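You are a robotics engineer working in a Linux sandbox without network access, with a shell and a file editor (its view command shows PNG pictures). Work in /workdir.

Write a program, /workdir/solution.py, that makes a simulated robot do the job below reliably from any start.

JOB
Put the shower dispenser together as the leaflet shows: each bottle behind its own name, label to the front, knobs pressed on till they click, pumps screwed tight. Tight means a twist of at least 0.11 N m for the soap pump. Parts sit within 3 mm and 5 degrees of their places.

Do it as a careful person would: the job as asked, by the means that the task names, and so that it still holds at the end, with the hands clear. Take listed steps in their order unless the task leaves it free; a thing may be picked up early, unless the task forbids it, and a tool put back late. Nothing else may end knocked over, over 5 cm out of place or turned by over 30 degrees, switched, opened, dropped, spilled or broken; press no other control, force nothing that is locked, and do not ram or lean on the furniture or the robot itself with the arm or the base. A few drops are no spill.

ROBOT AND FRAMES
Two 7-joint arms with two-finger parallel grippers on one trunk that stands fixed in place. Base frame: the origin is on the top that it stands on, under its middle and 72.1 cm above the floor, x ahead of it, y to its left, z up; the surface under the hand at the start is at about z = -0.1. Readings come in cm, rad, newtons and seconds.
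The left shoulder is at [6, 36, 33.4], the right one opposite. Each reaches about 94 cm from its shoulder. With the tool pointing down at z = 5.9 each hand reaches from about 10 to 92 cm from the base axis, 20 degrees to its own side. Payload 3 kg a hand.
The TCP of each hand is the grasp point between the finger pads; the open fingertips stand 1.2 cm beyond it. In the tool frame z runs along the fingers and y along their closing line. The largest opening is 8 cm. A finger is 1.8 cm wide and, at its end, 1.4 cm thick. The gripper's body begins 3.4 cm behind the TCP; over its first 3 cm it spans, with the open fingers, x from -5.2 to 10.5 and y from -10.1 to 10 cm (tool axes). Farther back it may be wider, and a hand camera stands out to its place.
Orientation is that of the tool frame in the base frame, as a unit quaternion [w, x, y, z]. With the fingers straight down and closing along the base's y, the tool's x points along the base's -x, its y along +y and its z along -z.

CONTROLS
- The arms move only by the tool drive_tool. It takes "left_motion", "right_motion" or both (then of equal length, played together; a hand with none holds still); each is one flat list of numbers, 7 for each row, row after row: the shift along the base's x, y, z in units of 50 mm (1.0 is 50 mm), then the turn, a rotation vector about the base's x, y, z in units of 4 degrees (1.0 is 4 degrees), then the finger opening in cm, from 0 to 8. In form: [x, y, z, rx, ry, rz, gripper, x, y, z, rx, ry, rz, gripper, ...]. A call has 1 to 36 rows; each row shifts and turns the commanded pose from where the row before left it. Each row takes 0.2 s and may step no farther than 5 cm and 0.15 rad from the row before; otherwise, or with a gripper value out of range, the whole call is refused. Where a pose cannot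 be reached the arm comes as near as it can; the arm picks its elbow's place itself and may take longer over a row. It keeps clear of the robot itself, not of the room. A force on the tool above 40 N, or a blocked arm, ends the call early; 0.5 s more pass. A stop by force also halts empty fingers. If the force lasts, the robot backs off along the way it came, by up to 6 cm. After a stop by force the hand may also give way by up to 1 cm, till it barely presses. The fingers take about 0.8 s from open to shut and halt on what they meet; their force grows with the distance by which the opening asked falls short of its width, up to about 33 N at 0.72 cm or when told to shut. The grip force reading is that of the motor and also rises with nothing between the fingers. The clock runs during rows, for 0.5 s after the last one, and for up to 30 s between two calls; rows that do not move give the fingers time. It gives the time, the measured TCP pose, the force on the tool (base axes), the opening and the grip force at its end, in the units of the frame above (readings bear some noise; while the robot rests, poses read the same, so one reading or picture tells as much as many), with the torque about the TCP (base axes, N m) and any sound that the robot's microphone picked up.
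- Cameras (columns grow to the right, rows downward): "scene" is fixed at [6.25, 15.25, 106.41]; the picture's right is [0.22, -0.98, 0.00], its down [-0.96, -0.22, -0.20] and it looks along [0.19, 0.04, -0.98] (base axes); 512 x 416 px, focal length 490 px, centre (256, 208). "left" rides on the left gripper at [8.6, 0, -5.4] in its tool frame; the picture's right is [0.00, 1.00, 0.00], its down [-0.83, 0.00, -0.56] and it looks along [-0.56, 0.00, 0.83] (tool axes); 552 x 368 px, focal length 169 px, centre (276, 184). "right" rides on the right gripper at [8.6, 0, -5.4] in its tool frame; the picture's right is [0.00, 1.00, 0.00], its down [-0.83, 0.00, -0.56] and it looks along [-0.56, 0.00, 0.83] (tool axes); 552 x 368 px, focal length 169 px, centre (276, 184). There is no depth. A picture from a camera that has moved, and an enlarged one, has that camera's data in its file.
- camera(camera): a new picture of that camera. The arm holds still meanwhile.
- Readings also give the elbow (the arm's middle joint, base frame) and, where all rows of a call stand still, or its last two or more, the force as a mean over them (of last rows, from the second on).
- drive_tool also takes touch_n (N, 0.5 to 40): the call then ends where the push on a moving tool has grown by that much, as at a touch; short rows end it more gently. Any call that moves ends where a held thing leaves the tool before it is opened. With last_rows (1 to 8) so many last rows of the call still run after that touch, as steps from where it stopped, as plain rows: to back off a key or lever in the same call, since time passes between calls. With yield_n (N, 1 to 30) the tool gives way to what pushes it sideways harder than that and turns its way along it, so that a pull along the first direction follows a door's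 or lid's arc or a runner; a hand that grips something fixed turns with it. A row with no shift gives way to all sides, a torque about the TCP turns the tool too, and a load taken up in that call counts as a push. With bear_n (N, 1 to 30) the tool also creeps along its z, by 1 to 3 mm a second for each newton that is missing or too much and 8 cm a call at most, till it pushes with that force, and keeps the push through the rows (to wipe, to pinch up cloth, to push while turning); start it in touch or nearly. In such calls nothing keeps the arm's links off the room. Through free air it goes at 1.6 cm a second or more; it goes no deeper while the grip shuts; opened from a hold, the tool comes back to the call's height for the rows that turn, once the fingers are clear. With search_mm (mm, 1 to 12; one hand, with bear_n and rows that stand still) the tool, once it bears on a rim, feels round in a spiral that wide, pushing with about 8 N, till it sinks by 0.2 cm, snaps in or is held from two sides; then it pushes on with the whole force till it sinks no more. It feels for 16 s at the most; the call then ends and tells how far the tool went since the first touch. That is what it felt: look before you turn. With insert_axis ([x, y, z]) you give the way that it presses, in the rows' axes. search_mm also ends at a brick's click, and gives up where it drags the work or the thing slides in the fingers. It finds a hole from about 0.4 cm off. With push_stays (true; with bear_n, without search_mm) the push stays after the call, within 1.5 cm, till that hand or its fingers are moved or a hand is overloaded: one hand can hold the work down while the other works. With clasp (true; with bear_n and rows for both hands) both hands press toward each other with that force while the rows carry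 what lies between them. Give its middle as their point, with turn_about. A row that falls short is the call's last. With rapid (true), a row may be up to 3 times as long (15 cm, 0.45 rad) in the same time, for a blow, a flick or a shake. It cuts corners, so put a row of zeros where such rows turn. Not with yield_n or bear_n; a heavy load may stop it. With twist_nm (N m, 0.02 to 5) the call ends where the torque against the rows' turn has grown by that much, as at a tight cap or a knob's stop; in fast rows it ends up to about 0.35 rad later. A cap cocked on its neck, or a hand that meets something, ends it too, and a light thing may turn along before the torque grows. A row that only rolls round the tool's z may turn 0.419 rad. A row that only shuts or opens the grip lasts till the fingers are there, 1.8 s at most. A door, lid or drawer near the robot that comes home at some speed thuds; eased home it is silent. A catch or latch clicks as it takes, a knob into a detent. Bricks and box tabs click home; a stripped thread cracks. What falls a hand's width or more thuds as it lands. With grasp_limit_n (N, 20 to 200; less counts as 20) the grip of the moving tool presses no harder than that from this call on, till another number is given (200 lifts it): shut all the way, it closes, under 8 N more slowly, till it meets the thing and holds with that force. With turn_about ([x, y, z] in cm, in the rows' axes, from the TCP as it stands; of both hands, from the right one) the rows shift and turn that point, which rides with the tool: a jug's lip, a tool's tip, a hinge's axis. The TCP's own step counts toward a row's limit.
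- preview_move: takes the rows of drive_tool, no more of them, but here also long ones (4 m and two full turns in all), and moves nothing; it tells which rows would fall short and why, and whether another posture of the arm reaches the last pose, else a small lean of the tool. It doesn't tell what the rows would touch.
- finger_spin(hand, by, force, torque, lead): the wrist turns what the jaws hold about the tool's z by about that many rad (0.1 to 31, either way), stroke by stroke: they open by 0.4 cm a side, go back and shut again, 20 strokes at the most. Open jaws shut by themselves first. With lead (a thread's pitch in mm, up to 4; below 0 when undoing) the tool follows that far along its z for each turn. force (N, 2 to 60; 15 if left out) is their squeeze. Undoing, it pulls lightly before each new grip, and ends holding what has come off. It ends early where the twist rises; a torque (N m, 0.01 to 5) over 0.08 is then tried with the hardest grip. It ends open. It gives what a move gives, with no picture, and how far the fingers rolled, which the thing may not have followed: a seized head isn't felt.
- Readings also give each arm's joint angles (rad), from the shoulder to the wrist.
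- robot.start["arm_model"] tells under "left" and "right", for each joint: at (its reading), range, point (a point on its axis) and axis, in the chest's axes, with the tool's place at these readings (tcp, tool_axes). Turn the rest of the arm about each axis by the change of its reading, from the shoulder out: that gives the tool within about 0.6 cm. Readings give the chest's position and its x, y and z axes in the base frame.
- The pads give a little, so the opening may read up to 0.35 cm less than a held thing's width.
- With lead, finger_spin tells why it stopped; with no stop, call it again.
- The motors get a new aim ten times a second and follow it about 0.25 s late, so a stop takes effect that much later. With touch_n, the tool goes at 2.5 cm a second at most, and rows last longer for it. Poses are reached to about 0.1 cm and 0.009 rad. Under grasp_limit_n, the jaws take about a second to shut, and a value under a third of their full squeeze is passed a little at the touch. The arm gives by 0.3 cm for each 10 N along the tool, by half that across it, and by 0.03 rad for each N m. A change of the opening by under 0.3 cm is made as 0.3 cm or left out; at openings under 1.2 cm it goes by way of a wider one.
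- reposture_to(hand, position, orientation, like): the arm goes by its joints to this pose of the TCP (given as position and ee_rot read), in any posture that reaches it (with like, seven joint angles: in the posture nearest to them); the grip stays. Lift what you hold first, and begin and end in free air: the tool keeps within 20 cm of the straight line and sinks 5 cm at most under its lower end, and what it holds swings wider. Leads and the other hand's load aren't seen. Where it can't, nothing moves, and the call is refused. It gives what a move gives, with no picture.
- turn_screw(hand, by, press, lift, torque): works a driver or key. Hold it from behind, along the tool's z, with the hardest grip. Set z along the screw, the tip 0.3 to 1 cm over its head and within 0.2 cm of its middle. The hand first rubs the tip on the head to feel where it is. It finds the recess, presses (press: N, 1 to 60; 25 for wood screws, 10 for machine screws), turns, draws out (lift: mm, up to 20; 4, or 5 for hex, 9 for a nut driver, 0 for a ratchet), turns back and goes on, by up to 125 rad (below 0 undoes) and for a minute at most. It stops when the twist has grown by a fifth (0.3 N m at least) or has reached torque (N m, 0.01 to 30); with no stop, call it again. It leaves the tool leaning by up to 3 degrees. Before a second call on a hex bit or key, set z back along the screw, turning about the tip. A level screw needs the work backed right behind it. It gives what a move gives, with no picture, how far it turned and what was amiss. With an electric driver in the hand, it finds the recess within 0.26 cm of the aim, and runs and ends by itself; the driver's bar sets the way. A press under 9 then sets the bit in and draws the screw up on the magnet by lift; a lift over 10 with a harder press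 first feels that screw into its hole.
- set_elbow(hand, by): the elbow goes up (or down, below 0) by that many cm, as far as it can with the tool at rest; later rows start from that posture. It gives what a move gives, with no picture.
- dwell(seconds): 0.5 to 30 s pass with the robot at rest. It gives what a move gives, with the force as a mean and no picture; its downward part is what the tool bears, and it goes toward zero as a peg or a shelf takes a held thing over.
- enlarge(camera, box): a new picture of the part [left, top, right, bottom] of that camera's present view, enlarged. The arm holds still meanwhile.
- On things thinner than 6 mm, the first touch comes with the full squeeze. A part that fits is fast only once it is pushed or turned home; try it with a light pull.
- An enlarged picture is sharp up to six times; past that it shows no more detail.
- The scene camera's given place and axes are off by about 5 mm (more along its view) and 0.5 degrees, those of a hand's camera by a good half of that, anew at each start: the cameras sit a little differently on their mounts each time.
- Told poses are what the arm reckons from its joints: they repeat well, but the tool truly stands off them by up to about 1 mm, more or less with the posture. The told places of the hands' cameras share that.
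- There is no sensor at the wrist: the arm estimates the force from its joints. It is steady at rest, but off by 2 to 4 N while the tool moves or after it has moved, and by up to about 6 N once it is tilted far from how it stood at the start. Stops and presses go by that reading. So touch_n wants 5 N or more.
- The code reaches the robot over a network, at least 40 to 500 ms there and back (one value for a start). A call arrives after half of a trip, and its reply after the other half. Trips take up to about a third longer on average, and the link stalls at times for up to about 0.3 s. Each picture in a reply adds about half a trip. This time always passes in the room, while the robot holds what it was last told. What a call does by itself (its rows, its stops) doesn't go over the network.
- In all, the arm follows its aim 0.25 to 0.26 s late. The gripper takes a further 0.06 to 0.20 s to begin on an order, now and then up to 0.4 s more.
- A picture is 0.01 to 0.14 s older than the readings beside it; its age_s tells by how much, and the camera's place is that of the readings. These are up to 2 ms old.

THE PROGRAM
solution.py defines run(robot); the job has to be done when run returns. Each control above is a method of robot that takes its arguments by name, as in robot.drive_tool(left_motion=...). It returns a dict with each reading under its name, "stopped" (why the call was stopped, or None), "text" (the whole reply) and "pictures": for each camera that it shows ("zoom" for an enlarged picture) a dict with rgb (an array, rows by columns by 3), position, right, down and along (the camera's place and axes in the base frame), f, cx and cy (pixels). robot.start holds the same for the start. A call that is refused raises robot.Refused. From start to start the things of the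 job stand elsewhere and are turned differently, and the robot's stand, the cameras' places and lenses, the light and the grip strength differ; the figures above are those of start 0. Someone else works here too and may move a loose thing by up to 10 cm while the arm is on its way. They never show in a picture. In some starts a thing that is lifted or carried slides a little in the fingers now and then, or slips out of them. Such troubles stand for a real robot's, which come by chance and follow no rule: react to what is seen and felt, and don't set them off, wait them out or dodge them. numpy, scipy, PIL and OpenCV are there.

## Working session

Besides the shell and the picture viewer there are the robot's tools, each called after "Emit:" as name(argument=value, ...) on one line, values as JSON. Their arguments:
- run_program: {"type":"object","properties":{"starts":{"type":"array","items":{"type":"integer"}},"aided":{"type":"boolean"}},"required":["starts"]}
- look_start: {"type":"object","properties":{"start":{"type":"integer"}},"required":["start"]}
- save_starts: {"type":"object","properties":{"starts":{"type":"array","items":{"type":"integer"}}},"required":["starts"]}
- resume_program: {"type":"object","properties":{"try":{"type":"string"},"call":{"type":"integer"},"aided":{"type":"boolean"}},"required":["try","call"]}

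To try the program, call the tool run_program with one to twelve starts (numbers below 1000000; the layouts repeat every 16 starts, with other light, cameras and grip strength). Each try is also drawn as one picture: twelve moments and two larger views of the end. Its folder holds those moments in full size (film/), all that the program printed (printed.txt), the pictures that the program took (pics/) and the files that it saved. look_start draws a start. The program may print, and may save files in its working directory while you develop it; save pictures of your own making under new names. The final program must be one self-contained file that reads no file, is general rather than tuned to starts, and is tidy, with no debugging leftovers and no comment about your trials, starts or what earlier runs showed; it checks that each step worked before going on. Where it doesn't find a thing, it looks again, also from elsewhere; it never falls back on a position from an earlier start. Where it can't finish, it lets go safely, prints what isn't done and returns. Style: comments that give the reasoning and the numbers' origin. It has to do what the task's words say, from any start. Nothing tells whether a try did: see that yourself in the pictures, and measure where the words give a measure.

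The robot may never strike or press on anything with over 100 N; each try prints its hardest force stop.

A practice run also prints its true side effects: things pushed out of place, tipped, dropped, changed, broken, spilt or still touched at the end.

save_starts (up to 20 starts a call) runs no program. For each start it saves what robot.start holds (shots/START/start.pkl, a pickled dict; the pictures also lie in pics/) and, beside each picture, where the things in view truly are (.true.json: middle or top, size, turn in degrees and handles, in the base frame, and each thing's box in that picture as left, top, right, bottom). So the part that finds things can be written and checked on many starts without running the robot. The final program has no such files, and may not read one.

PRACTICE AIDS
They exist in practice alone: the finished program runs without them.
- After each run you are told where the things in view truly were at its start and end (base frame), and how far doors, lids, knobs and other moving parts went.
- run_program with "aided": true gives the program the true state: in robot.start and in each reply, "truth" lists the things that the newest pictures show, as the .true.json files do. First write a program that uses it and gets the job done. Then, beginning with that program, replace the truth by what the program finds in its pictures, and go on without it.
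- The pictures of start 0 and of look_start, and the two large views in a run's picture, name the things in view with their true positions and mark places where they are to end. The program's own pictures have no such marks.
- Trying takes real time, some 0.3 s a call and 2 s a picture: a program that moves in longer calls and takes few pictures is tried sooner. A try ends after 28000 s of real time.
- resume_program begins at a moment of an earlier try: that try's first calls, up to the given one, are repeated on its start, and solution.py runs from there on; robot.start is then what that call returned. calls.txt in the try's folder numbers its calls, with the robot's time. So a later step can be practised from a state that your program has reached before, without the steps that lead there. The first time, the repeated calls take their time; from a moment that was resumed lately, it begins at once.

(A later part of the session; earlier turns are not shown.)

```bash
cd /workdir && cat src/70_eyes.py src/75_survey.py
```

```text
# ---------------------------------------------------------------------------
# Looking
# ---------------------------------------------------------------------------

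MOUNT_SPREAD = [0.4] * 3 + [0.006] * 3      # how far a hand camera sits off its given place (cm, rad)
POSTURE_SPREAD = [0.03] * 3 + [0.0007] * 3  # how far the told pose errs from one posture to the next


class Eyes:
    """Takes pictures, calibrates the hand cameras, and finds and measures things."""

    def __init__(self, body):
        self.body, self.room, self.robot = body, body.room, body.robot
        self.mount_error = {camera: np.zeros(6) for camera in (*HANDS, "scene")}

    def view(self, picture, camera):
        body = self.body
        view = View(picture, camera, self.mount_error[camera], body.opening(camera) if camera in HANDS else None)
        view.colours = Colours(view.rgb)
        # A hand camera sees its own hand from so near that balls are no use for that.
        balls = [body.arms[hand].balls(body.joints(hand)) if hand == camera else body.balls(hand) for hand in HANDS]
        view.robot = robot_pixels(view, body.fixed, (np.vstack([centres[0] for centres, _ in balls]),
                                                     np.hstack([radii for _, radii in balls])))
        return view

    def wide(self, camera):
        self.body.settle()
        return self.view(self.robot.camera(camera=camera)["pictures"][camera], camera)

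    def close(self, hand, points, spare=1.0):
        """An enlarged picture from the hand's camera that takes in these points, and spare cm round them."""
        self.body.settle()
        start = self.robot.start["pictures"][hand]
        size = np.array(start["rgb"].shape[1::-1])
        seen = apply(inverse(self.body.tool(hand) @ MOUNT @ nudge(self.mount_error[hand])), points)
        depth = np.maximum(seen[:, 2:], 2)
        low, high = (np.clip(end((seen[:, :2] + side * spare) / depth * start["f"], 0) + size / 2, 0, size)
                     for end, side in ((np.min, -1), (np.max, 1)))
        extent = np.ceil(size * np.clip(np.max((high - low) / size), 1 / 6, 1))     # sharp up to six times
        corner = np.clip(np.round((low + high - extent) / 2), 0, size - extent)
        reply = self.robot.enlarge(camera=hand, box=[int(v) for v in (*corner, *(corner + extent))])
        return self.view(reply["pictures"]["zoom"], hand)

    def stand_over(self, hand, spot, heights, yaws, pitches=(0.0, 0.3), behind=(0.0, 0.35)):
        """Bring the hand's camera over a spot, or a share of its height behind it. False if it can't."""
        poses = []
        for height, yaw, pitch, back in itertools.product(heights, yaws, pitches, behind):
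            eye = shift(*spot[:2], self.room.level + height) @ spin(z=yaw) @ shift(x=-back * height)
            poses.append(frame(eye[:3, 3]) @ pointing_down(yaw, pitch) @ frame(-MOUNT[:3, 3]))
        body = self.body
        poses, blocks = np.array(poses), body.surroundings()
        poses = poses[body.travel_slack(poses, body.travel_balls(hand), blocks) > 0]
        costs, joints = body.follow(hand, poses[:, None], blocks)
        for k in np.argsort(costs)[:3]:
            if np.isfinite(costs[k]):
                try:
                    body.travel(hand, joints[k, 0])
                    return True
                except NoWay:
                    continue
        return False

    # -- calibration ------------------------------------------------------------

    def find_fingers(self, hand, views):
        """A first calibration: shift the camera until the fingers' edges lie on those that all views share."""
        view = views[0]
        slopes = [np.dstack([cv2.Sobel(v.smooth(0.8), -1, *order) for order in ((1, 0), (0, 1))]) for v in views]
        shared = np.mean([np.tanh(2 * np.linalg.norm(slope, axis=2)) for slope in slopes], 0)
        dark = np.mean([v.colours["dark"] for v in views], 0)
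        edges, pads = [], []
        for shape, pose in view.fingers():
            to_camera = inverse(view.told) @ pose
            edges.append(apply(to_camera, shape.points[shape.edges_from(inverse(to_camera)[:3, 3])[::3]]))
            pad = shape.solids[0]
            pads.append(apply(to_camera, pad.mean(0) + 0.7 * (pad - pad.mean(0))))
        trials = np.array(list(itertools.product(np.arange(-1.2, 1.21, 0.1), repeat=3)))
        score = sum(sample(image, view.pixels(np.vstack(points) - trials[:, None])).mean(1)
                    for image, points in ((shared, edges), (0.5 * dark, pads)))
        self.mount_error[hand][:3] = trials[score.argmax()]

    def finger_views(self, hand):
        pad = apply(shift(y=self.body.opening(hand) / 2), FINGER.solids[0])
        return [self.close(hand, apply(self.body.tool(hand), pad * (1, side, 1)), 1.2) for side in (1, -1)]

    def calibrate(self, finger_views, thing, views):
        """Fit both cameras' mounts, and the table's height, to the fingers and to one thing seen from all round."""
        def camera(view, x, posture=0):
            first = 6 * HANDS.index(view.camera)
            return inverse(view.told @ nudge(x[first:first + 6] + posture))

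        sightings = [Sighting(view, shape, lambda x, v=view, p=pose: camera(v, x) @ p, weight=0.3)
                     for view in finger_views for shape, pose in view.fingers()]
        sightings += [Sighting(view, thing.shape, screens=self.room.placed([thing]),
                               locate=lambda x, v=view, k=18 + 6 * k: camera(v, x, x[k:k + 6]) @ thing.pose @ nudge(x[12:18]))
                      for k, view in enumerate(views)]
        spread = 2 * MOUNT_SPREAD + [2, 2, 1, 0.001, 0.001, 0.2] + len(views) * POSTURE_SPREAD
        x = np.zeros(len(spread))
        x[:12] = np.hstack([self.mount_error[hand] for hand in HANDS])
        x = fit(sightings[:-len(views)], spread[:12] + [0] * (len(x) - 12), (0.25, 0.1), x)
        x = fit(sightings[-len(views):], [0] * 12 + spread[12:18] + [0] * (len(x) - 18), (1.6, 0.8, 0.4), x)
        x = fit(sightings, spread, (0.2, 0, 0), x)
        for k, hand in enumerate(HANDS):
            self.mount_error[hand][:] = x[6 * k:6 * k + 6]
        support = [sighting.support(x) for sighting in sightings[-len(views):]]
        thing.pose = thing.pose @ nudge(x[12:18])
        return float(np.median(support))

    # -- finding and measuring ----------------------------------------------------

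    def judge(self, thing, pose, views, hidden):
        """Mean likeness over the views that show that place; one glimpse of it counts for little."""
        scores, shares = np.array([likeness(view, thing, pose, mask) for view, mask in zip(views, hidden)]).T
        return float(scores @ shares ** 2 / (np.sum(shares ** 2) + 0.15))

    def hidden(self, view, thing):
        return view.robot | covered(view, self.room.placed([thing, *thing.bearers]))

    def search(self, thing, views, rests=None):
        """The best (score, pose) for the thing in these pictures, leaving out what known things explain."""
        hidden = [self.hidden(view, thing) for view in views]
        if thing.colour == "dark":
            plates = [(PLATE, pose) for shape, pose in self.body.fixed if shape is FOOT]
            hidden = [mask | covered(view, plates) for view, mask in zip(views, hidden)]
        top = [(Shape([box(2 - TABLE_DEEP, -1.5, 1.5 - self.room.width / 2, self.room.width / 2 - 1.5, -1, 0)], 99),
                self.room.table)]
        hidden = [mask | ~covered(view, top) for view, mask in zip(views, hidden)]
        headings = heading(self.room.table) + rad(np.arange(-130, -49, 4)) if thing.shape is LEAFLET else None
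        found = []
        for rest in rests or thing.rests[:1]:
            for view, mask in zip(views, hidden):
                for _, pose in search_view(view, thing, rest, self.room.level, mask, headings)[:4]:
                    found.append((self.judge(thing, pose, views, hidden), pose))
        best = (0.0, None)
        for _, pose in sorted(found, key=lambda entry: -entry[0])[:4]:
            pose, support = self.measure(thing, pose, views, reaches=(1.5, 0.7, 0))
            score = self.judge(thing, pose, views, hidden) * (0.6 + 0.5 * support)
            best = max(best, (score, pose), key=lambda entry: entry[0])
        return best

    def measure(self, thing, pose, views, spread=(2, 2, 0.02, 0, 0, 0.3), reaches=(0.8, 0.3, 0), axes=None, riders=()):
        """Refine a pose on the pictures' edges: (pose, share of edges found).

        spread is in the frame axes. riders are things that sit on this one and move with it."""
        axes = frame(pose[:3, 3]) if axes is None else axes
        sightings = []
        for member, place in [(thing, pose), *((rider, rider.pose) for rider in riders)]:
            sightings += [Sighting(view, member.shape,
                                   lambda x, v=view, local=inverse(axes) @ place: inverse(v.pose) @ axes @ nudge(x) @ local,
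                                   self.room.placed([member]), 0.05 if view.camera == "scene" else 1.0) for view in views]
        x = fit(sightings, spread, reaches)
        support = [sighting.support(x) for sighting in sightings]
        counts = [len(sighting.points) * sighting.weight + 1e-6 for sighting in sightings]
        return axes @ nudge(x) @ inverse(axes) @ pose, float(np.average(support, weights=counts))


# ---------------------------------------------------------------------------
# Keeping track of where things are
# ---------------------------------------------------------------------------

def patch(half_wide, y, low, high):
    """Sample points on an upright face."""
    return np.array([(x, y, z) for x in np.linspace(-half_wide, half_wide, 9) for z in np.linspace(low, high, 5)])


class Survey:
    """Finds the kit on the table, and keeps the things' poses up to date."""

    FOUND = 0.3         # a search score that only the thing itself reaches

    def __init__(self, kit, eyes):
        self.kit, self.eyes, self.body, self.room = kit, eyes, eyes.body, eyes.room

    def begin(self):
        kit, room, eyes = self.kit, self.room, self.eyes
        first = [eyes.view(picture, camera) for camera, picture in eyes.robot.start["pictures"].items()]
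        room.table, room.width = find_table(first)
        for hand in HANDS:
            self.body.rise(hand)
        views = self.overview()
        for hand in HANDS:
            eyes.find_fingers(hand, [view for view in first + views if view.camera == hand])
        room.table, room.width = find_table([view for view in first + views if view.camera != "scene"])
        views += [view for view in first if view.camera == "scene"]
        dump('survey.pkl', [raw(v) for v in views]) #DEV
        self.find((kit.leaflet, kit.caddy), views)
        self.locate(kit.leaflet, kit.caddy)
        room.cruise = BOTTLE_HIGH
        views += self.calibrate()
        room.level = kit.caddy.pose[2, 3]
        self.find((*kit.bottles, kit.bar, kit.dish, *kit.pumps), views)
        self.locate(*kit.bottles, kit.bar, kit.dish, *kit.pumps)
        self.find_rack(views)
        self.find(kit.knobs, views)
        self.locate(*kit.knobs)
        room.bar_rest = kit.bar.pose
        if not kit.bottles[0].seats and not self.look_from_sides(kit.caddy, self.read_names):
            raise Trouble("the names on the caddy could not be read")
        for t in kit.things: print(t.name, P(t.pose), getattr(t, 'facing', '')) #DEV

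    def overview(self):
        """Pictures nearly straight down, from over four spots of the table."""
        room, eyes, views = self.room, self.eyes, []
        for hand, across in (("left", 30), ("right", -4), ("right", -32), ("left", 10)):
            yaws = heading(room.table) + rad([-50, -25, 0, 25, 50])
            if eyes.stand_over(hand, apply(room.table, (-46, across, 0)), (44, 50), yaws, (0.3, 0.5), (0, 0.15)):
                views.append(eyes.wide(hand))
        return views

    def hands_for(self, spot):
        """An empty hand first, then the one with the spot nearer to the middle of its reach."""
        body = self.body
        return sorted(HANDS, key=lambda hand: (body.load[hand] is not None,
                                               abs(np.linalg.norm((spot - body.arms[hand].shoulder)[:2]) - 48)))

    def looks(self, thing):
        """Fresh pictures: of where the thing last was, then of the whole table, spot by spot."""
        eyes, room = self.eyes, self.room
        spots = [apply(room.table, (deep, across, 0)) for across in (0, -26, 26, -52, 52) for deep in (-52, -28)]
        if thing.last_seen is not None:
            spots = [thing.last_seen] + sorted(spots, key=lambda spot: np.linalg.norm(spot - thing.last_seen))
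        for spot in spots:
            for hand in self.hands_for(spot):
                if eyes.stand_over(hand, spot, (30, 36, 44), heading(room.table) + rad(np.arange(-90, 91, 30)), (0.2, 0.45),
                                   (0, 0.2)):
                    yield [eyes.wide(hand), eyes.wide("scene")]
                    break

    def locate(self, *things):
        """Go looking for those of the things whose place isn't known."""
        for thing in things:
            if thing.pose is None:
                for views in self.looks(thing):
                    self.review(views[0])
                    self.find([thing], views, thing.rests)
                    if thing.pose is not None:
                        break
                else:
                    raise Trouble(f"the {thing.name} is nowhere to be seen")

    def review(self, view):
        """Check the loose things that this picture shows well. Returns those that are no longer there."""
        held = [load[0] for load in self.body.load.values() if load]
        gone = []
        for part in self.kit.parts:
            if part.pose is not None and part.seat is None and part not in held:
                score, share = likeness(view, part, part.pose, self.eyes.hidden(view, part))
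                sight = view.pose[:3, 3] - part.middle
                if share > 0.7 and np.linalg.norm(sight) < min(40, 2.2 * sight[2]):
                    if score < 0.35: print('   review', part.name, round(score, 2), round(share, 2)) #DEV
                    if score < 0.15:
                        gone.append(part)
        for part in gone:
            part.lose()
        return gone

    def find(self, things, views, rests=None):
        for thing in things:
            score, pose = self.eyes.search(thing, views, rests)
            print('find', thing.name, round(score, 2), P(pose)) #DEV
            if score > self.FOUND:
                self.note(thing, pose, views)
            else:
                thing.lose()

    def note(self, thing, pose, views):
        """Take a newly found pose. Of those that look alike, keep the one nearest to the old."""
        stayed = thing.pose is not None and apart(pose, thing.pose) < 1.2
        if stayed:
            turned = heading(inverse(thing.pose) @ pose)
            pose = pose @ spin(z=(wrap(turned, thing.period) if thing.period else 0) - turned)
            stayed = angle_between(pose, thing.pose) < 0.25
        thing.pose = pose
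        if thing.shape is BOTTLE:
            thing.facing &= stayed
            self.read_label(thing, views)

    def find_rack(self, views):
        """The rack is as brown as the table, so it is found from the pumps that stand in it."""
        kit = self.kit
        spots = np.array([pump.pose[:2, 3] for pump in kit.pumps])
        along = np.linalg.svd(spots - spots.mean(0))[2][0]
        guess = shift(*spots.mean(0), self.room.level) @ spin(z=np.arctan2(along[1], along[0]))
        kit.rack.pose = self.eyes.measure(kit.rack, guess, views, (0.3, 0.3, 0, 0, 0, 0.03), (0.4, 0))[0]
        for pump in kit.pumps:
            pump.bearers = [kit.rack]

    def calibrate(self):
        """Both hand cameras see their own fingers, and the caddy from its front left and front right."""
        eyes, caddy, fingers, views, around = self.eyes, self.kit.caddy, [], [], []
        for hand in HANDS:
            front = heading(caddy.pose) + np.pi / 2
            for heights, yaws, behind in (((23, 27), (-75, -55, -35), (0.1, 0.4, 0.7)),
                                          ((23, 27), (10, 30, 50), (0.6, 0.8))):
                if eyes.stand_over(hand, caddy.middle, heights, front + rad(yaws), (-0.2, 0, 0.25), behind):
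                    views.append(eyes.close(hand, caddy.corners(), 1.5))
                fingers += eyes.finger_views(hand)
            around.append(eyes.wide(hand))
        dump('cal.pkl', [[raw(v) for v in vs] for vs in (fingers, views, around)]) #DEV
        support = eyes.calibrate(fingers, caddy, views)
        print('cal', support, {h: np.round(e * [1, 1, 1, 57, 57, 57], 2) for h, e in eyes.mount_error.items()}, P(caddy.pose)) #DEV
        self.read_names(views)
        return around

    def face_colour(self, thing, pose, points, colour, views):
        """How much a face that looks along -y has this colour, and how many pixels show it."""
        total = pixels = 0.0
        spots = apply(pose, points)
        for view in views:
            sight = view.pose[:3, 3] - spots.mean(0)
            slant = -unit(sight) @ pose[:3, 1]
            shown = view.shows(spots, self.room.placed([thing]))
            shown &= sample(view.robot.astype(np.uint8), view.project(spots)) == 0
            if slant > 0.2 and shown.mean() > 0.5 and view.camera != "scene":
                area = np.ptp(points, axis=0)[[0, 2]].prod() * slant * shown.mean() * view.f ** 2 / (sight @ sight)
                total += area * sample(view.colours[colour], view.project(spots[shown])).mean()
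                pixels += area
        return total / max(pixels, 1e-6), pixels

    def read_names(self, views):
        """Each name plate has the colour of its bottle."""
        caddy, bottles = self.kit.caddy, self.kit.bottles
        shares = np.array([[self.face_colour(caddy, caddy.pose @ shift(x), patch(2.7, -0.8, 2.9, 3.7), bottle.colour,
                                             views)[0] for x in (-PITCH, 0, PITCH)] for bottle in bottles])
        print('names', shares.round(2).tolist()) #DEV
        order = max(itertools.permutations(range(3)), key=lambda slots: shares[range(3), slots].sum())
        if np.sort(shares[range(3), order])[1] > 0.25:
            for bottle, slot in zip(bottles, order):
                bottle.seats = [shift((slot - 1) * PITCH, ROW_Y, FLOOR)]
        return bool(bottles[0].seats)

    def read_label(self, bottle, views):
        """Turn the bottle's pose so that -y is the side with the label, or the only side not seen bare."""
        sides = [bottle.pose @ spin(z=k * np.pi / 2) for k in range(4)]
        bare, pixels = np.array([self.face_colour(bottle, side, patch(1.5, -2.62, 5.3, 7.2), bottle.colour, views)
                                 for side in sides]).T
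        print('   label', bottle.name, bare, pixels.round()) #DEV
        possible = (pixels < 12) | (bare < 0.65)
        labelled = (pixels >= 12) & (bare < 0.35)
        for evidence in (labelled, possible):
            if evidence.sum() == 1:
                bottle.pose, bottle.facing = sides[evidence.argmax()], True
                return

    def look_from_sides(self, thing, done):
        """Take oblique pictures of a thing, going round from the robot's side, until done(views)."""
        eyes, views = self.eyes, []
        for side in (0, 90, -90, 180):
            yaws = heading(self.room.table) + rad(side + np.array([0, 25, -25]))
            for hand in self.hands_for(thing.middle):
                if eyes.stand_over(hand, thing.middle, (23, 30), yaws, (-0.2, 0.1), (0.45, 0.7)):
                    views.append(eyes.close(hand, thing.corners(), 2.0))
                    if done(views):
                        return True
                    break
        return False

    def find_label(self, bottle):
        def seen(views):
            self.find([bottle], views)
            return bottle.facing or bottle.pose is None

        if not bottle.facing and not (self.look_from_sides(bottle, seen) and bottle.facing):
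            raise Trouble(f"the label of the {bottle.name} was not seen")

    def measure_caddy(self, views, reaches=(0.6, 0.2, 0)):
        caddy = self.kit.caddy
        pose, support = self.eyes.measure(caddy, caddy.pose, views, (1, 1, 0.03, 0, 0, 0.1), reaches, riders=self.kit.seated())
        print('   caddy', P(inverse(caddy.pose) @ pose), round(support, 2)) #DEV
        if support < 0.3:
            raise Trouble("the caddy is not where it was")
        self.kit.move_caddy(pose)
        show(views[0], [(t.shape, t.pose) for t in [caddy, *self.kit.seated()]], 'caddy', self.room) #DEV
```

```bash
cd /workdir && cat src/78_handle.py src/79_fit.py src/80_job.py
```

```text
# ---------------------------------------------------------------------------
# Taking parts and setting them down
# ---------------------------------------------------------------------------

class Handling:
    GAPE = 1.4          # how much wider than a part the fingers open to take it
    LOOSE = 0.7         # ... and to let it go
    TOUCH = 7.0         # N; the force estimate is off by up to 4 N in motion

    def __init__(self, survey):
        self.survey, self.kit, self.eyes, self.body, self.room = survey, survey.kit, survey.eyes, survey.body, survey.room
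        self.tried = []     # (hand, posture) of the ways tried with the present part

    def clear_of(self, part, pose, tool):
        """How far the hand has to go straight up to be off the part, or the part out of what it stands in."""
        fingers = apply(pose, part.shape.corners)[:, 2].max() - tool[2, 3] + 1.9
        caddy = self.kit.caddy.pose
        if min(apart(pose, caddy @ seat) for seat in part.seats) < 4:
            return max(fingers, part.entry + 0.6)
        if part.shape is PUMP and tilt(pose) < 0.5:
            return TUBE + 0.8
        return fingers

    def dips(self, hand, part, poses, holds, spare):
        """Body.dips for each pose of the part and hold on it. Equal tool poses are planned once."""
        goals = np.array(poses) @ np.array(holds)
        keys = np.round(goals[:, :3].reshape(len(goals), -1), 2) + 0.0
        _, first, back = np.unique(keys, axis=0, return_index=True, return_inverse=True)
        costs, joints = self.body.dips(hand, goals[first], self.clear_of(part, poses[0], goals[0]),
                                       part.width + spare, self.body.surroundings(part))
        return costs[back.ravel()], joints[back.ravel()]

    def picks(self, part):
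        """(cost, hand, hold, postures) of each way to take the part."""
        found = []
        for hand in HANDS:
            costs, joints = self.dips(hand, part, [part.pose], [hold for _, hold in part.holds], self.GAPE)
            found += [(cost + extra, hand, hold, postures)
                      for (extra, hold), cost, postures in zip(part.holds, costs, joints) if np.isfinite(cost)]
        return found

    def ways(self, part, picks, targets):
        """Those picks with which the part can go to one of the targets, at their whole cost."""
        found = []
        for hand in HANDS:
            own = [pick for pick in picks if pick[1] == hand]
            if own:
                ends = self.dips(hand, part, targets * len(own), [pick[2] for pick in own for _ in targets], self.LOOSE)[0]
                found += [(pick[0] + end, *pick[1:])
                          for pick, end in zip(own, ends.reshape(len(own), -1).min(1)) if np.isfinite(end)]
        return found

    def best_first(self, ways):
        """Up to eight of the ways. Each one tried counts against those like it, so that retries differ."""
        ways = list(ways)
        for _ in range(min(8, len(ways))):
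            way = ways.pop(int(np.argmin([
                cost + 0.7 * sum(hand == used and np.abs(postures[0] - joints).max() < 0.4 for used, joints in self.tried)
                for cost, hand, _, postures in ways])))
            self.tried.append((way[1], way[3][0]))
            yield way

    def way_in(self, hand, part, pose, hold, joints, spare):
        """Postures from travelling height down to the hold on the part, or None."""
        body = self.body
        balls = np.vstack([HAND_BALLS, finger_balls(part.width + spare)])
        way = body.way_out(hand, joints[1], balls, self.room.blocks([part], [(part.shape, pose)]),
                           load_balls(part.shape, inverse(hold)), body.surroundings(part))
        return way and [*way[::-1], joints[0]]

    def come_near(self, hand, way):
        """Travel to the start of a way in. Its tool poses from there, or None if the robot won't go it."""
        if way is None:
            return None
        try:
            self.body.travel(hand, way[0], [joints for leg in zip(way, way[1:]) for joints in np.linspace(*leg, 3)])
        except NoWay as reason:
            print('   no way', reason) #DEV
            return None
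        poses = list(self.body.arms[hand].tool_pose(way))
        return poses[1:] if self.body.can_glide(hand, poses[1:] + poses[-2::-1]) else None

    def take(self, part, ways):
        """Grip and lift the part in the first of these ways that the robot can go. Returns the hand."""
        body, eyes = self.body, self.eyes
        for cost, hand, hold, joints in self.best_first(ways):
            print('take', part.name, hand, round(cost, 2), P(hold), joints[0]) #DEV
            poses = self.come_near(hand, self.way_in(hand, part, part.pose, hold, joints, self.GAPE))
            if poses:
                break
        else:
            raise NoWay(f"the {part.name} is out of reach")
        body.set_opening(hand, part.width + self.GAPE)
        planned = part.pose
        for gone in self.survey.review(eyes.wide(hand)):
            raise Trouble(f"the {gone.name} is not where it was")
        body.descend(hand, poses[:-1])
        print('   legs', len(poses), 'drift', body.joints(hand) - joints[1]) #DEV
        view = eyes.close(hand, part.corners(), 2.0)
        self.survey.find([part], [view])
        show(view, [(part.shape, planned if part.pose is None else part.pose)], 'pick') #DEV
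        if part.pose is None or apart(part.pose, planned) > 1.2 or angle_between(part.pose, planned) > 0.25:
            raise Trouble(f"the {part.name} is not where it was")
        body.glide_exactly(hand, shift(z=apart(*poses[-2:])) @ part.pose @ hold, 0.08)
        body.glide(hand, part.pose @ hold, speed=2.5, touch_n=self.TOUCH)
        grip = inverse(body.tool(hand)) @ part.pose
        body.set_opening(hand, 0, wait=3)
        print('   width', body.opening(hand)) #DEV
        if not -0.5 < body.opening(hand) - part.width < 0.3:
            raise Trouble(f"the fingers did not close on the {part.name}")
        body.load[hand], part.seat = (part, grip), None
        body.rise(hand)
        self.measure_grip(hand)
        return hand

    def measure_grip(self, hand):
        """See how the part really sits in the fingers. The pads leave it little play but along their faces."""
        body, (part, grip) = self.body, self.body.load[hand]
        body.settle()
        tool = body.tool(hand)
        part.pose = tool @ grip
        view = self.eyes.close(hand, part.corners(), 1.0)
        spread = (0.3, 0.05, 0.1, 0.02, 0.05, 0.05 if part.period else 0)
        part.pose, support = self.eyes.measure(part, part.pose, [view], spread, (0.6, 0.2, 0, 0), axes=tool)
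        body.load[hand] = part, inverse(tool) @ part.pose
        d = body.load[hand][1] @ inverse(grip); print('   grip', d[:3, 3], np.degrees(turn_vector(d[:3, :3])), round(support, 2)) #DEV
        show(view, [(part.shape, part.pose)], 'grip') #DEV

    def bring(self, hand, targets):
        """Carry the load to just over the handiest of these poses; returns its index."""
        part, grip = self.body.load[hand]
        raised = [shift(z=0.2) @ target for target in targets]
        costs, joints = self.dips(hand, part, raised, [inverse(grip)], self.LOOSE)
        for _, _, k, _ in self.best_first((costs[k], hand, k, joints[k]) for k in np.flatnonzero(np.isfinite(costs))):
            poses = self.come_near(hand, self.way_in(hand, part, raised[k], inverse(grip), joints[k], self.LOOSE))
            if poses:
                self.body.descend(hand, poses[:-1])
                print('   legs', len(poses), 'drift', self.body.joints(hand) - joints[k, 1], joints[k, 1]) #DEV
                return k
        raise NoWay(f"the {part.name} cannot be brought to its place as it is held")

    def hold_at(self, hand, pose):
        self.body.glide_exactly(hand, pose @ inverse(self.body.load[hand][1]))

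    def lower(self, hand, pose, beyond=0.5, force=TOUCH, speed=1.5):
        """Let the load down toward a pose until it meets something. Returns how far above it that is."""
        part = self.body.load[hand][0]
        self.body.step(hand, UP * (pose[2, 3] - part.pose[2, 3] - beyond), speed=speed, touch_n=force)
        print('   lowered', P(inverse(pose) @ part.pose), self.body.force(hand), bool(self.body.readings["stopped"])) #DEV
        return part.pose[2, 3] - pose[2, 3]

    def release(self, hand, spare=LOOSE):
        part, self.body.load[hand] = self.body.load[hand][0], None
        self.body.set_opening(hand, part.width + spare, wait=3)

    def free_spots(self, part):
        """Poses on the bare table with room for a hand all round, the easiest to reach first."""
        room, body = self.room, self.body
        spots = apply(room.table, list(itertools.product(np.arange(-66, -15, 5), np.arange(-55, 56, 5), [room.level])))
        blocks = Blocks(room.placed([part]) + [(BAR, room.bar_rest)] + body.fixed)
        size = np.linalg.norm(part.shape.corners[:, :2], axis=1).max()
        gaps = blocks.gap((spots + UP)[:, None], np.array([size]), 12.0)
        unease = np.sort([np.abs(np.linalg.norm((spots - arm.shoulder)[:, :2], axis=1) - 52)
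                          for arm in body.arms.values()], 0)
        order = np.argsort(unease[0] + 0.4 * unease[1] - 2 * gaps)
        return [frame(spots[k]) @ spin(z=heading(self.kit.caddy.pose) + yaw)
                for k in order[gaps[order] > 2][:12:2] for yaw in ALL_ROUND]

    def set_down(self, hand):
        """Stand the load on the table, to take it anew from there."""
        part = self.body.load[hand][0]
        spots = self.free_spots(part)
        spot = spots[self.bring(hand, spots)]
        self.measure_grip(hand)
        self.hold_at(hand, shift(z=1.0) @ spot)
        if self.lower(hand, spot) > 0.4:
            raise Trouble(f"something is under the {part.name}")
        self.release(hand, self.GAPE)
        part.pose = spot
        self.body.rise(hand)


# ---------------------------------------------------------------------------
# Fitting parts to the caddy
# ---------------------------------------------------------------------------

class Fitting:
    HOME = 0.25         # a part that stops higher than this above its seat isn't in (3 mm are allowed)

    def __init__(self, handling):
        self.handling, self.survey = handling, handling.survey
        self.kit, self.eyes, self.body = handling.kit, handling.eyes, handling.body

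    def fit(self, hand):
        """Put the load in its place, make it fast if it is a knob or a pump, and let go."""
        part = self.body.load[hand][0]
        seats = self.kit.free_seats(part)
        seat = seats[self.handling.bring(hand, [self.kit.caddy.pose @ seat for seat in seats])]
        self.aim(hand)
        work = {DISH: self.lay_in, KNOB: self.press_on, PUMP: self.set_on}.get(part.shape, self.slide_in)
        work(hand, part, seat)

    def aim(self, hand):
        """Measure load and caddy with one camera in one posture, so that their errors cancel."""
        body, caddy, here = self.body, self.kit.caddy, self.body.tool(hand)
        if body.load[hand][0].shape in (BAR, DISH):
            # These hide what they go onto, so the hand steps aside for the picture, best to the front.
            front = -here[:3, 1] * np.sign(here[:3, 1] @ caddy.pose[:3, 1])
            asides = [frame(side * front + back * here[:3, 0] * (1, 1, 0) + up * UP) @ here
                      for side in (5, -5, 3) for up in (1.5, 6, 12) for back in (3, 0)]
            body.glide(hand, next((aside for aside in asides if body.is_free(hand, aside)), here), speed=4.0)
        self.survey.measure_caddy([self.eyes.close(hand, caddy.corners(), 1.0)])
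        if apart(body.tool(hand), here) > 1:
            body.glide(hand, here, speed=4.0)
        self.handling.measure_grip(hand)

    def feel_in(self, hand, part, seat):
        """The part bears on a rim: feel round for the opening. Returns its height above the seat."""
        self.body.step(hand, wait=3, bear_n=10.0, search_mm=4.0, insert_axis=[0.0, 0.0, -1.0])
        print('   FELT', P(inverse(self.kit.caddy.pose @ seat) @ part.pose)) #DEV
        return (inverse(self.kit.caddy.pose @ seat) @ part.pose)[2, 3]

    def let_go(self, hand, part, seat):
        self.handling.release(hand)
        part.seat = seat
        self.kit.move_caddy(self.kit.caddy.pose)

    def slide_in(self, hand, part, seat, height=None):
        goal = self.kit.caddy.pose @ seat
        self.handling.hold_at(hand, shift(z=height or part.entry + 0.4) @ goal)
        if self.handling.lower(hand, goal) > self.HOME:
            self.feel_in(hand, part, seat)
            if self.handling.lower(hand, goal) > self.HOME:
                raise Trouble(f"the {part.name} did not go down into its place")
        self.let_go(hand, part, seat)

    def lay_in(self, hand, dish, seat):
        """The dish has 1 mm of play to the wall behind it, so it comes down farther out, to just over the lip."""
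        out = self.kit.caddy.pose @ shift(y=-0.5) @ seat
        self.handling.hold_at(hand, shift(z=dish.entry + 0.4) @ out)
        if self.handling.lower(hand, shift(z=0.65) @ out, beyond=0) > 0.4:
            raise Trouble("the dish met something on its way down")
        self.slide_in(hand, dish, seat, 0.65)

    # -- knobs ------------------------------------------------------------------

    def press(self, hand):
        """Push down ever harder, up to a third over the 25 N that such a fit may take. Whether it clicked."""
        for force in (16.0, 22.0, 28.0, 33.0):
            # The arm gives by 0.3 cm for each 10 N, and the knob has up to 0.5 cm left to go.
            text = self.body.step(hand, -UP * (0.6 + 0.035 * force), speed=0.6, touch_n=force)["text"]
            print('   press', force, self.body.tool(hand)[2, 3], self.body.force(hand), "snap" in text) #DEV
            if "snap" in text or "click" in text:
                return True
        return False

    def press_on(self, hand, knob, seat):
        goal = self.kit.caddy.pose @ seat
        self.handling.hold_at(hand, shift(z=knob.entry + 0.3) @ goal)
        # Its bore is a sliding fit that takes about 10 N.
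        if self.handling.lower(hand, goal, force=12.0, speed=0.6) > 1.0 and self.feel_in(hand, knob, seat) > 1.0:
            raise Trouble("the knob did not find its pin")
        if "snap" not in self.body.readings["text"] and not self.press(hand):
            raise Trouble("the knob did not click")
        self.let_go(hand, knob, seat)

    # -- pumps --------------------------------------------------------------------

    def set_on(self, hand, pump, seat):
        handling = self.handling
        handling.hold_at(hand, shift(z=pump.entry + 0.4) @ self.kit.caddy.pose @ seat)
        if handling.lower(hand, shift(z=2.0) @ self.kit.caddy.pose @ seat, beyond=0, speed=2.5) > 0.5:
            raise Trouble("the pump's tube did not go into the bottle")
        self.aim(hand)
        goal = self.kit.caddy.pose @ seat
        handling.hold_at(hand, shift(z=1.5) @ goal)
        if handling.lower(hand, goal, speed=1.0) > 0.4 and self.feel_in(hand, pump, seat) > 0.4:
            raise Trouble("the pump's collar did not go over the neck")
        self.screw(hand, pump, seat)

    def room_to_turn(self, hand, pump):
        """How far the hand can go on clockwise round the pump."""
        body, axis = self.body, frame(pump.pose[:3, 3])
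        here = body.tool(hand)
        most = body.arms[hand].high[6] - 0.25 - body.joints(hand)[6]
        if tilt(here) < np.pi - 0.1:
            most = min(most, 0.6)       # a leaning hand would swing the whole arm round
        angles = np.arange(0.15, most, 0.15)
        poses = [axis @ spin(z=-angle) @ inverse(axis) @ here for angle in angles]
        return 0.15 * body.free_steps(hand, poses, body.surroundings(), HAND_BALLS)

    def slip(self, hand, pump):
        """How far the pump has stayed behind the fingers since the last look, going by its nozzle."""
        view = self.eyes.close(hand, apply(pump.pose, box(-3, 3, -3, 3, 2, PUMP_TOP)), 0.5)
        head = [(Shape(pump.shape.solids[2:3]), pump.pose)]
        hidden = view.robot | covered(view, [(Shape(pump.shape.solids[:3]), pump.pose)])
        nozzle = Thing("nozzle", NOZZLE, "dark", [])
        sighting = Sighting(view, NOZZLE, lambda x: inverse(view.pose) @ pump.pose @ spin(z=x[0]), head)
        angles = rad(np.arange(-12, 73, 3))
        scores = [sighting.support([angle]) + likeness(view, nozzle, pump.pose @ spin(z=angle), hidden)[0] for angle in angles]
        behind = fit([sighting], [1.0], (0.2, 0), angles[[np.argmax(scores)]])[0]
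        pump.pose = pump.pose @ spin(z=behind)
        self.body.load[hand] = pump, inverse(self.body.tool(hand)) @ pump.pose
        show(view, [(PUMP, pump.pose)], 'slip') #DEV
        print('   slip', round(np.degrees(behind), 1), round(max(scores), 2), round(np.median(scores), 2)) #DEV
        return behind

    def shift_grip(self, hand, pump, pose):
        """Let go, pass over the nozzle, and take the head again with the wrist wound back."""
        body, arm = self.body, self.body.arms[hand]
        self.handling.release(hand, self.handling.GAPE)
        body.step(hand, 2.4 * UP, speed=5.0)
        # The nozzle may point to either side of the hand, so the holds are half a turn apart.
        here, hold = body.tool(hand), pose @ pump.holds[0][1]
        back = body.joints(hand)[6] - arm.low[6] - 0.25
        back -= (heading(here) + back - heading(hold)) % np.pi
        hold = frame(hold[:3, 3]) @ pointing_down(heading(here) + back + np.pi)
        above = shift(z=2.4) @ hold
        if tilt(here) < np.pi - 0.05:
            body.glide(hand, above @ spin(z=back), speed=4.0)
        body.step(hand, twist=back * UP, rate=1.5)
        body.glide_exactly(hand, above, 0.07)
        body.glide(hand, hold, speed=2.5, touch_n=self.handling.TOUCH)
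        body.set_opening(hand, 0, wait=3)
        body.load[hand] = pump, inverse(body.tool(hand)) @ pose
        pump.pose = pose

    def screw(self, hand, pump, seat):
        """Turn the pump until the fingers, at their full grip, slip round its head.

        That takes about 0.4 N m. The torque estimate is off by 0.2 N m, too much to tell 0.11 by."""
        body, turned, resisted = self.body, 0.0, False
        for _ in range(30):
            pose = self.kit.caddy.pose @ seat @ shift(z=-LEAD * turned / (2 * np.pi)) @ spin(z=-turned)
            if self.room_to_turn(hand, pump) < 0.4 or (turned and tilt(body.tool(hand)) < np.pi - 0.1):
                self.shift_grip(hand, pump, pose)
            before, about = heading(body.tool(hand)), (pump.pose - body.tool(hand))[:3, 3].tolist()
            if resisted or turned > THREAD - 0.3:
                body.step(hand, twist=-0.4 * UP, rate=0.3, twist_nm=0.8, turn_about=about)
                resisted = False
            else:
                angle = min(self.room_to_turn(hand, pump), THREAD - 0.15 - turned)
                resisted = body.step(hand, -UP * LEAD * angle / (2 * np.pi), -angle * UP, rate=0.74, twist_nm=0.5,
                                     turn_about=about, **({} if turned else {"bear_n": 5.0}))["stopped"]
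            behind = self.slip(hand, pump)
            turned += (before - heading(body.tool(hand)) + 0.3) % (2 * np.pi) - 0.3 - behind
            print('   turned', round(turned, 2), resisted, P(inverse(self.kit.caddy.pose @ seat) @ pump.pose), body.force(hand)) #DEV
            if behind > 0.12:
                if turned < THREAD / 2:
                    raise Trouble("the pump jammed early on its thread")
                self.let_go(hand, pump, seat @ shift(z=-LEAD * turned / (2 * np.pi)) @ spin(z=-turned))
                return
        raise Trouble("the pump does not get tight")


# ---------------------------------------------------------------------------
# The job
# ---------------------------------------------------------------------------

class Job:
    ATTEMPTS = 8        # for each part

    def __init__(self, robot):
        self.kit = Kit()
        self.room = Room(self.kit.things)
        self.body = Body(robot, self.room)
        self.eyes = Eyes(self.body)
        self.survey = Survey(self.kit, self.eyes)
        self.handling = Handling(self.survey)
        self.fitting = Fitting(self.handling)
        self.robot = robot #DEV

    def work(self):
        self.survey.begin()
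        for part in self.kit.parts:
            checkpoint(self, self.kit.parts.index(part)) #DEV
            self.assemble(part)

    def assemble(self, part):
        self.handling.tried.clear()
        for _ in range(self.ATTEMPTS):
            try:
                self.clear_hands()
                self.attempt(part)
            except Trouble as trouble:
                print(f"{part.name}: {trouble}")
                print('TROUBLE at call', self.robot.n) #DEV
            if part.seat is not None:
                return
        raise Trouble(f"the {part.name} could not be fitted")

    def attempt(self, part):
        handling, kit = self.handling, self.kit
        self.survey.locate(kit.caddy, part, *kit.bottles)
        hand = next((hand for hand, load in self.body.load.items() if load), None)
        if hand is None:
            self.survey.find_label(part)
            picks = handling.picks(part)
            ways = handling.ways(part, picks, [kit.caddy.pose @ seat for seat in kit.free_seats(part)])
            # If the easy holds don't suit the seat, the part is first moved to an open place.
            if min([way[0] for way in ways] + [np.inf]) > min([pick[0] for pick in picks] + [np.inf]) + 2.5 \
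                    and part.shape is not PUMP:
                print('RELAY') #DEV
                handling.set_down(handling.take(part, picks))
                return
            hand = handling.take(part, ways)
        try:
            self.fitting.fit(hand)
        except NoWay:
            if part.shape is PUMP:
                raise
            handling.set_down(hand)

    def clear_hands(self):
        body = self.body
        for hand in HANDS:
            if not body.load[hand] and body.asked[hand] == 0:
                body.set_opening(hand, body.opening(hand) + 1.0, wait=3)
            body.rise(hand)

    def leave(self):
        for hand in HANDS:
            if self.body.load[hand]:
                self.handling.set_down(hand)
        self.clear_hands()


def run(robot):
    robot = Proxy(robot) #DEV
    job = Job(robot)
    for stage in (job.work, job.leave):
        try:
            stage()
        except Trouble as trouble:
            print(f"Stopped: {trouble}.")
    missing = [part.name for part in job.kit.parts if part.seat is None]
    print("Not done: " + ", ".join(missing) if missing else "The dispenser is put together.")
    print('cpu', time.process_time()) #DEV
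```

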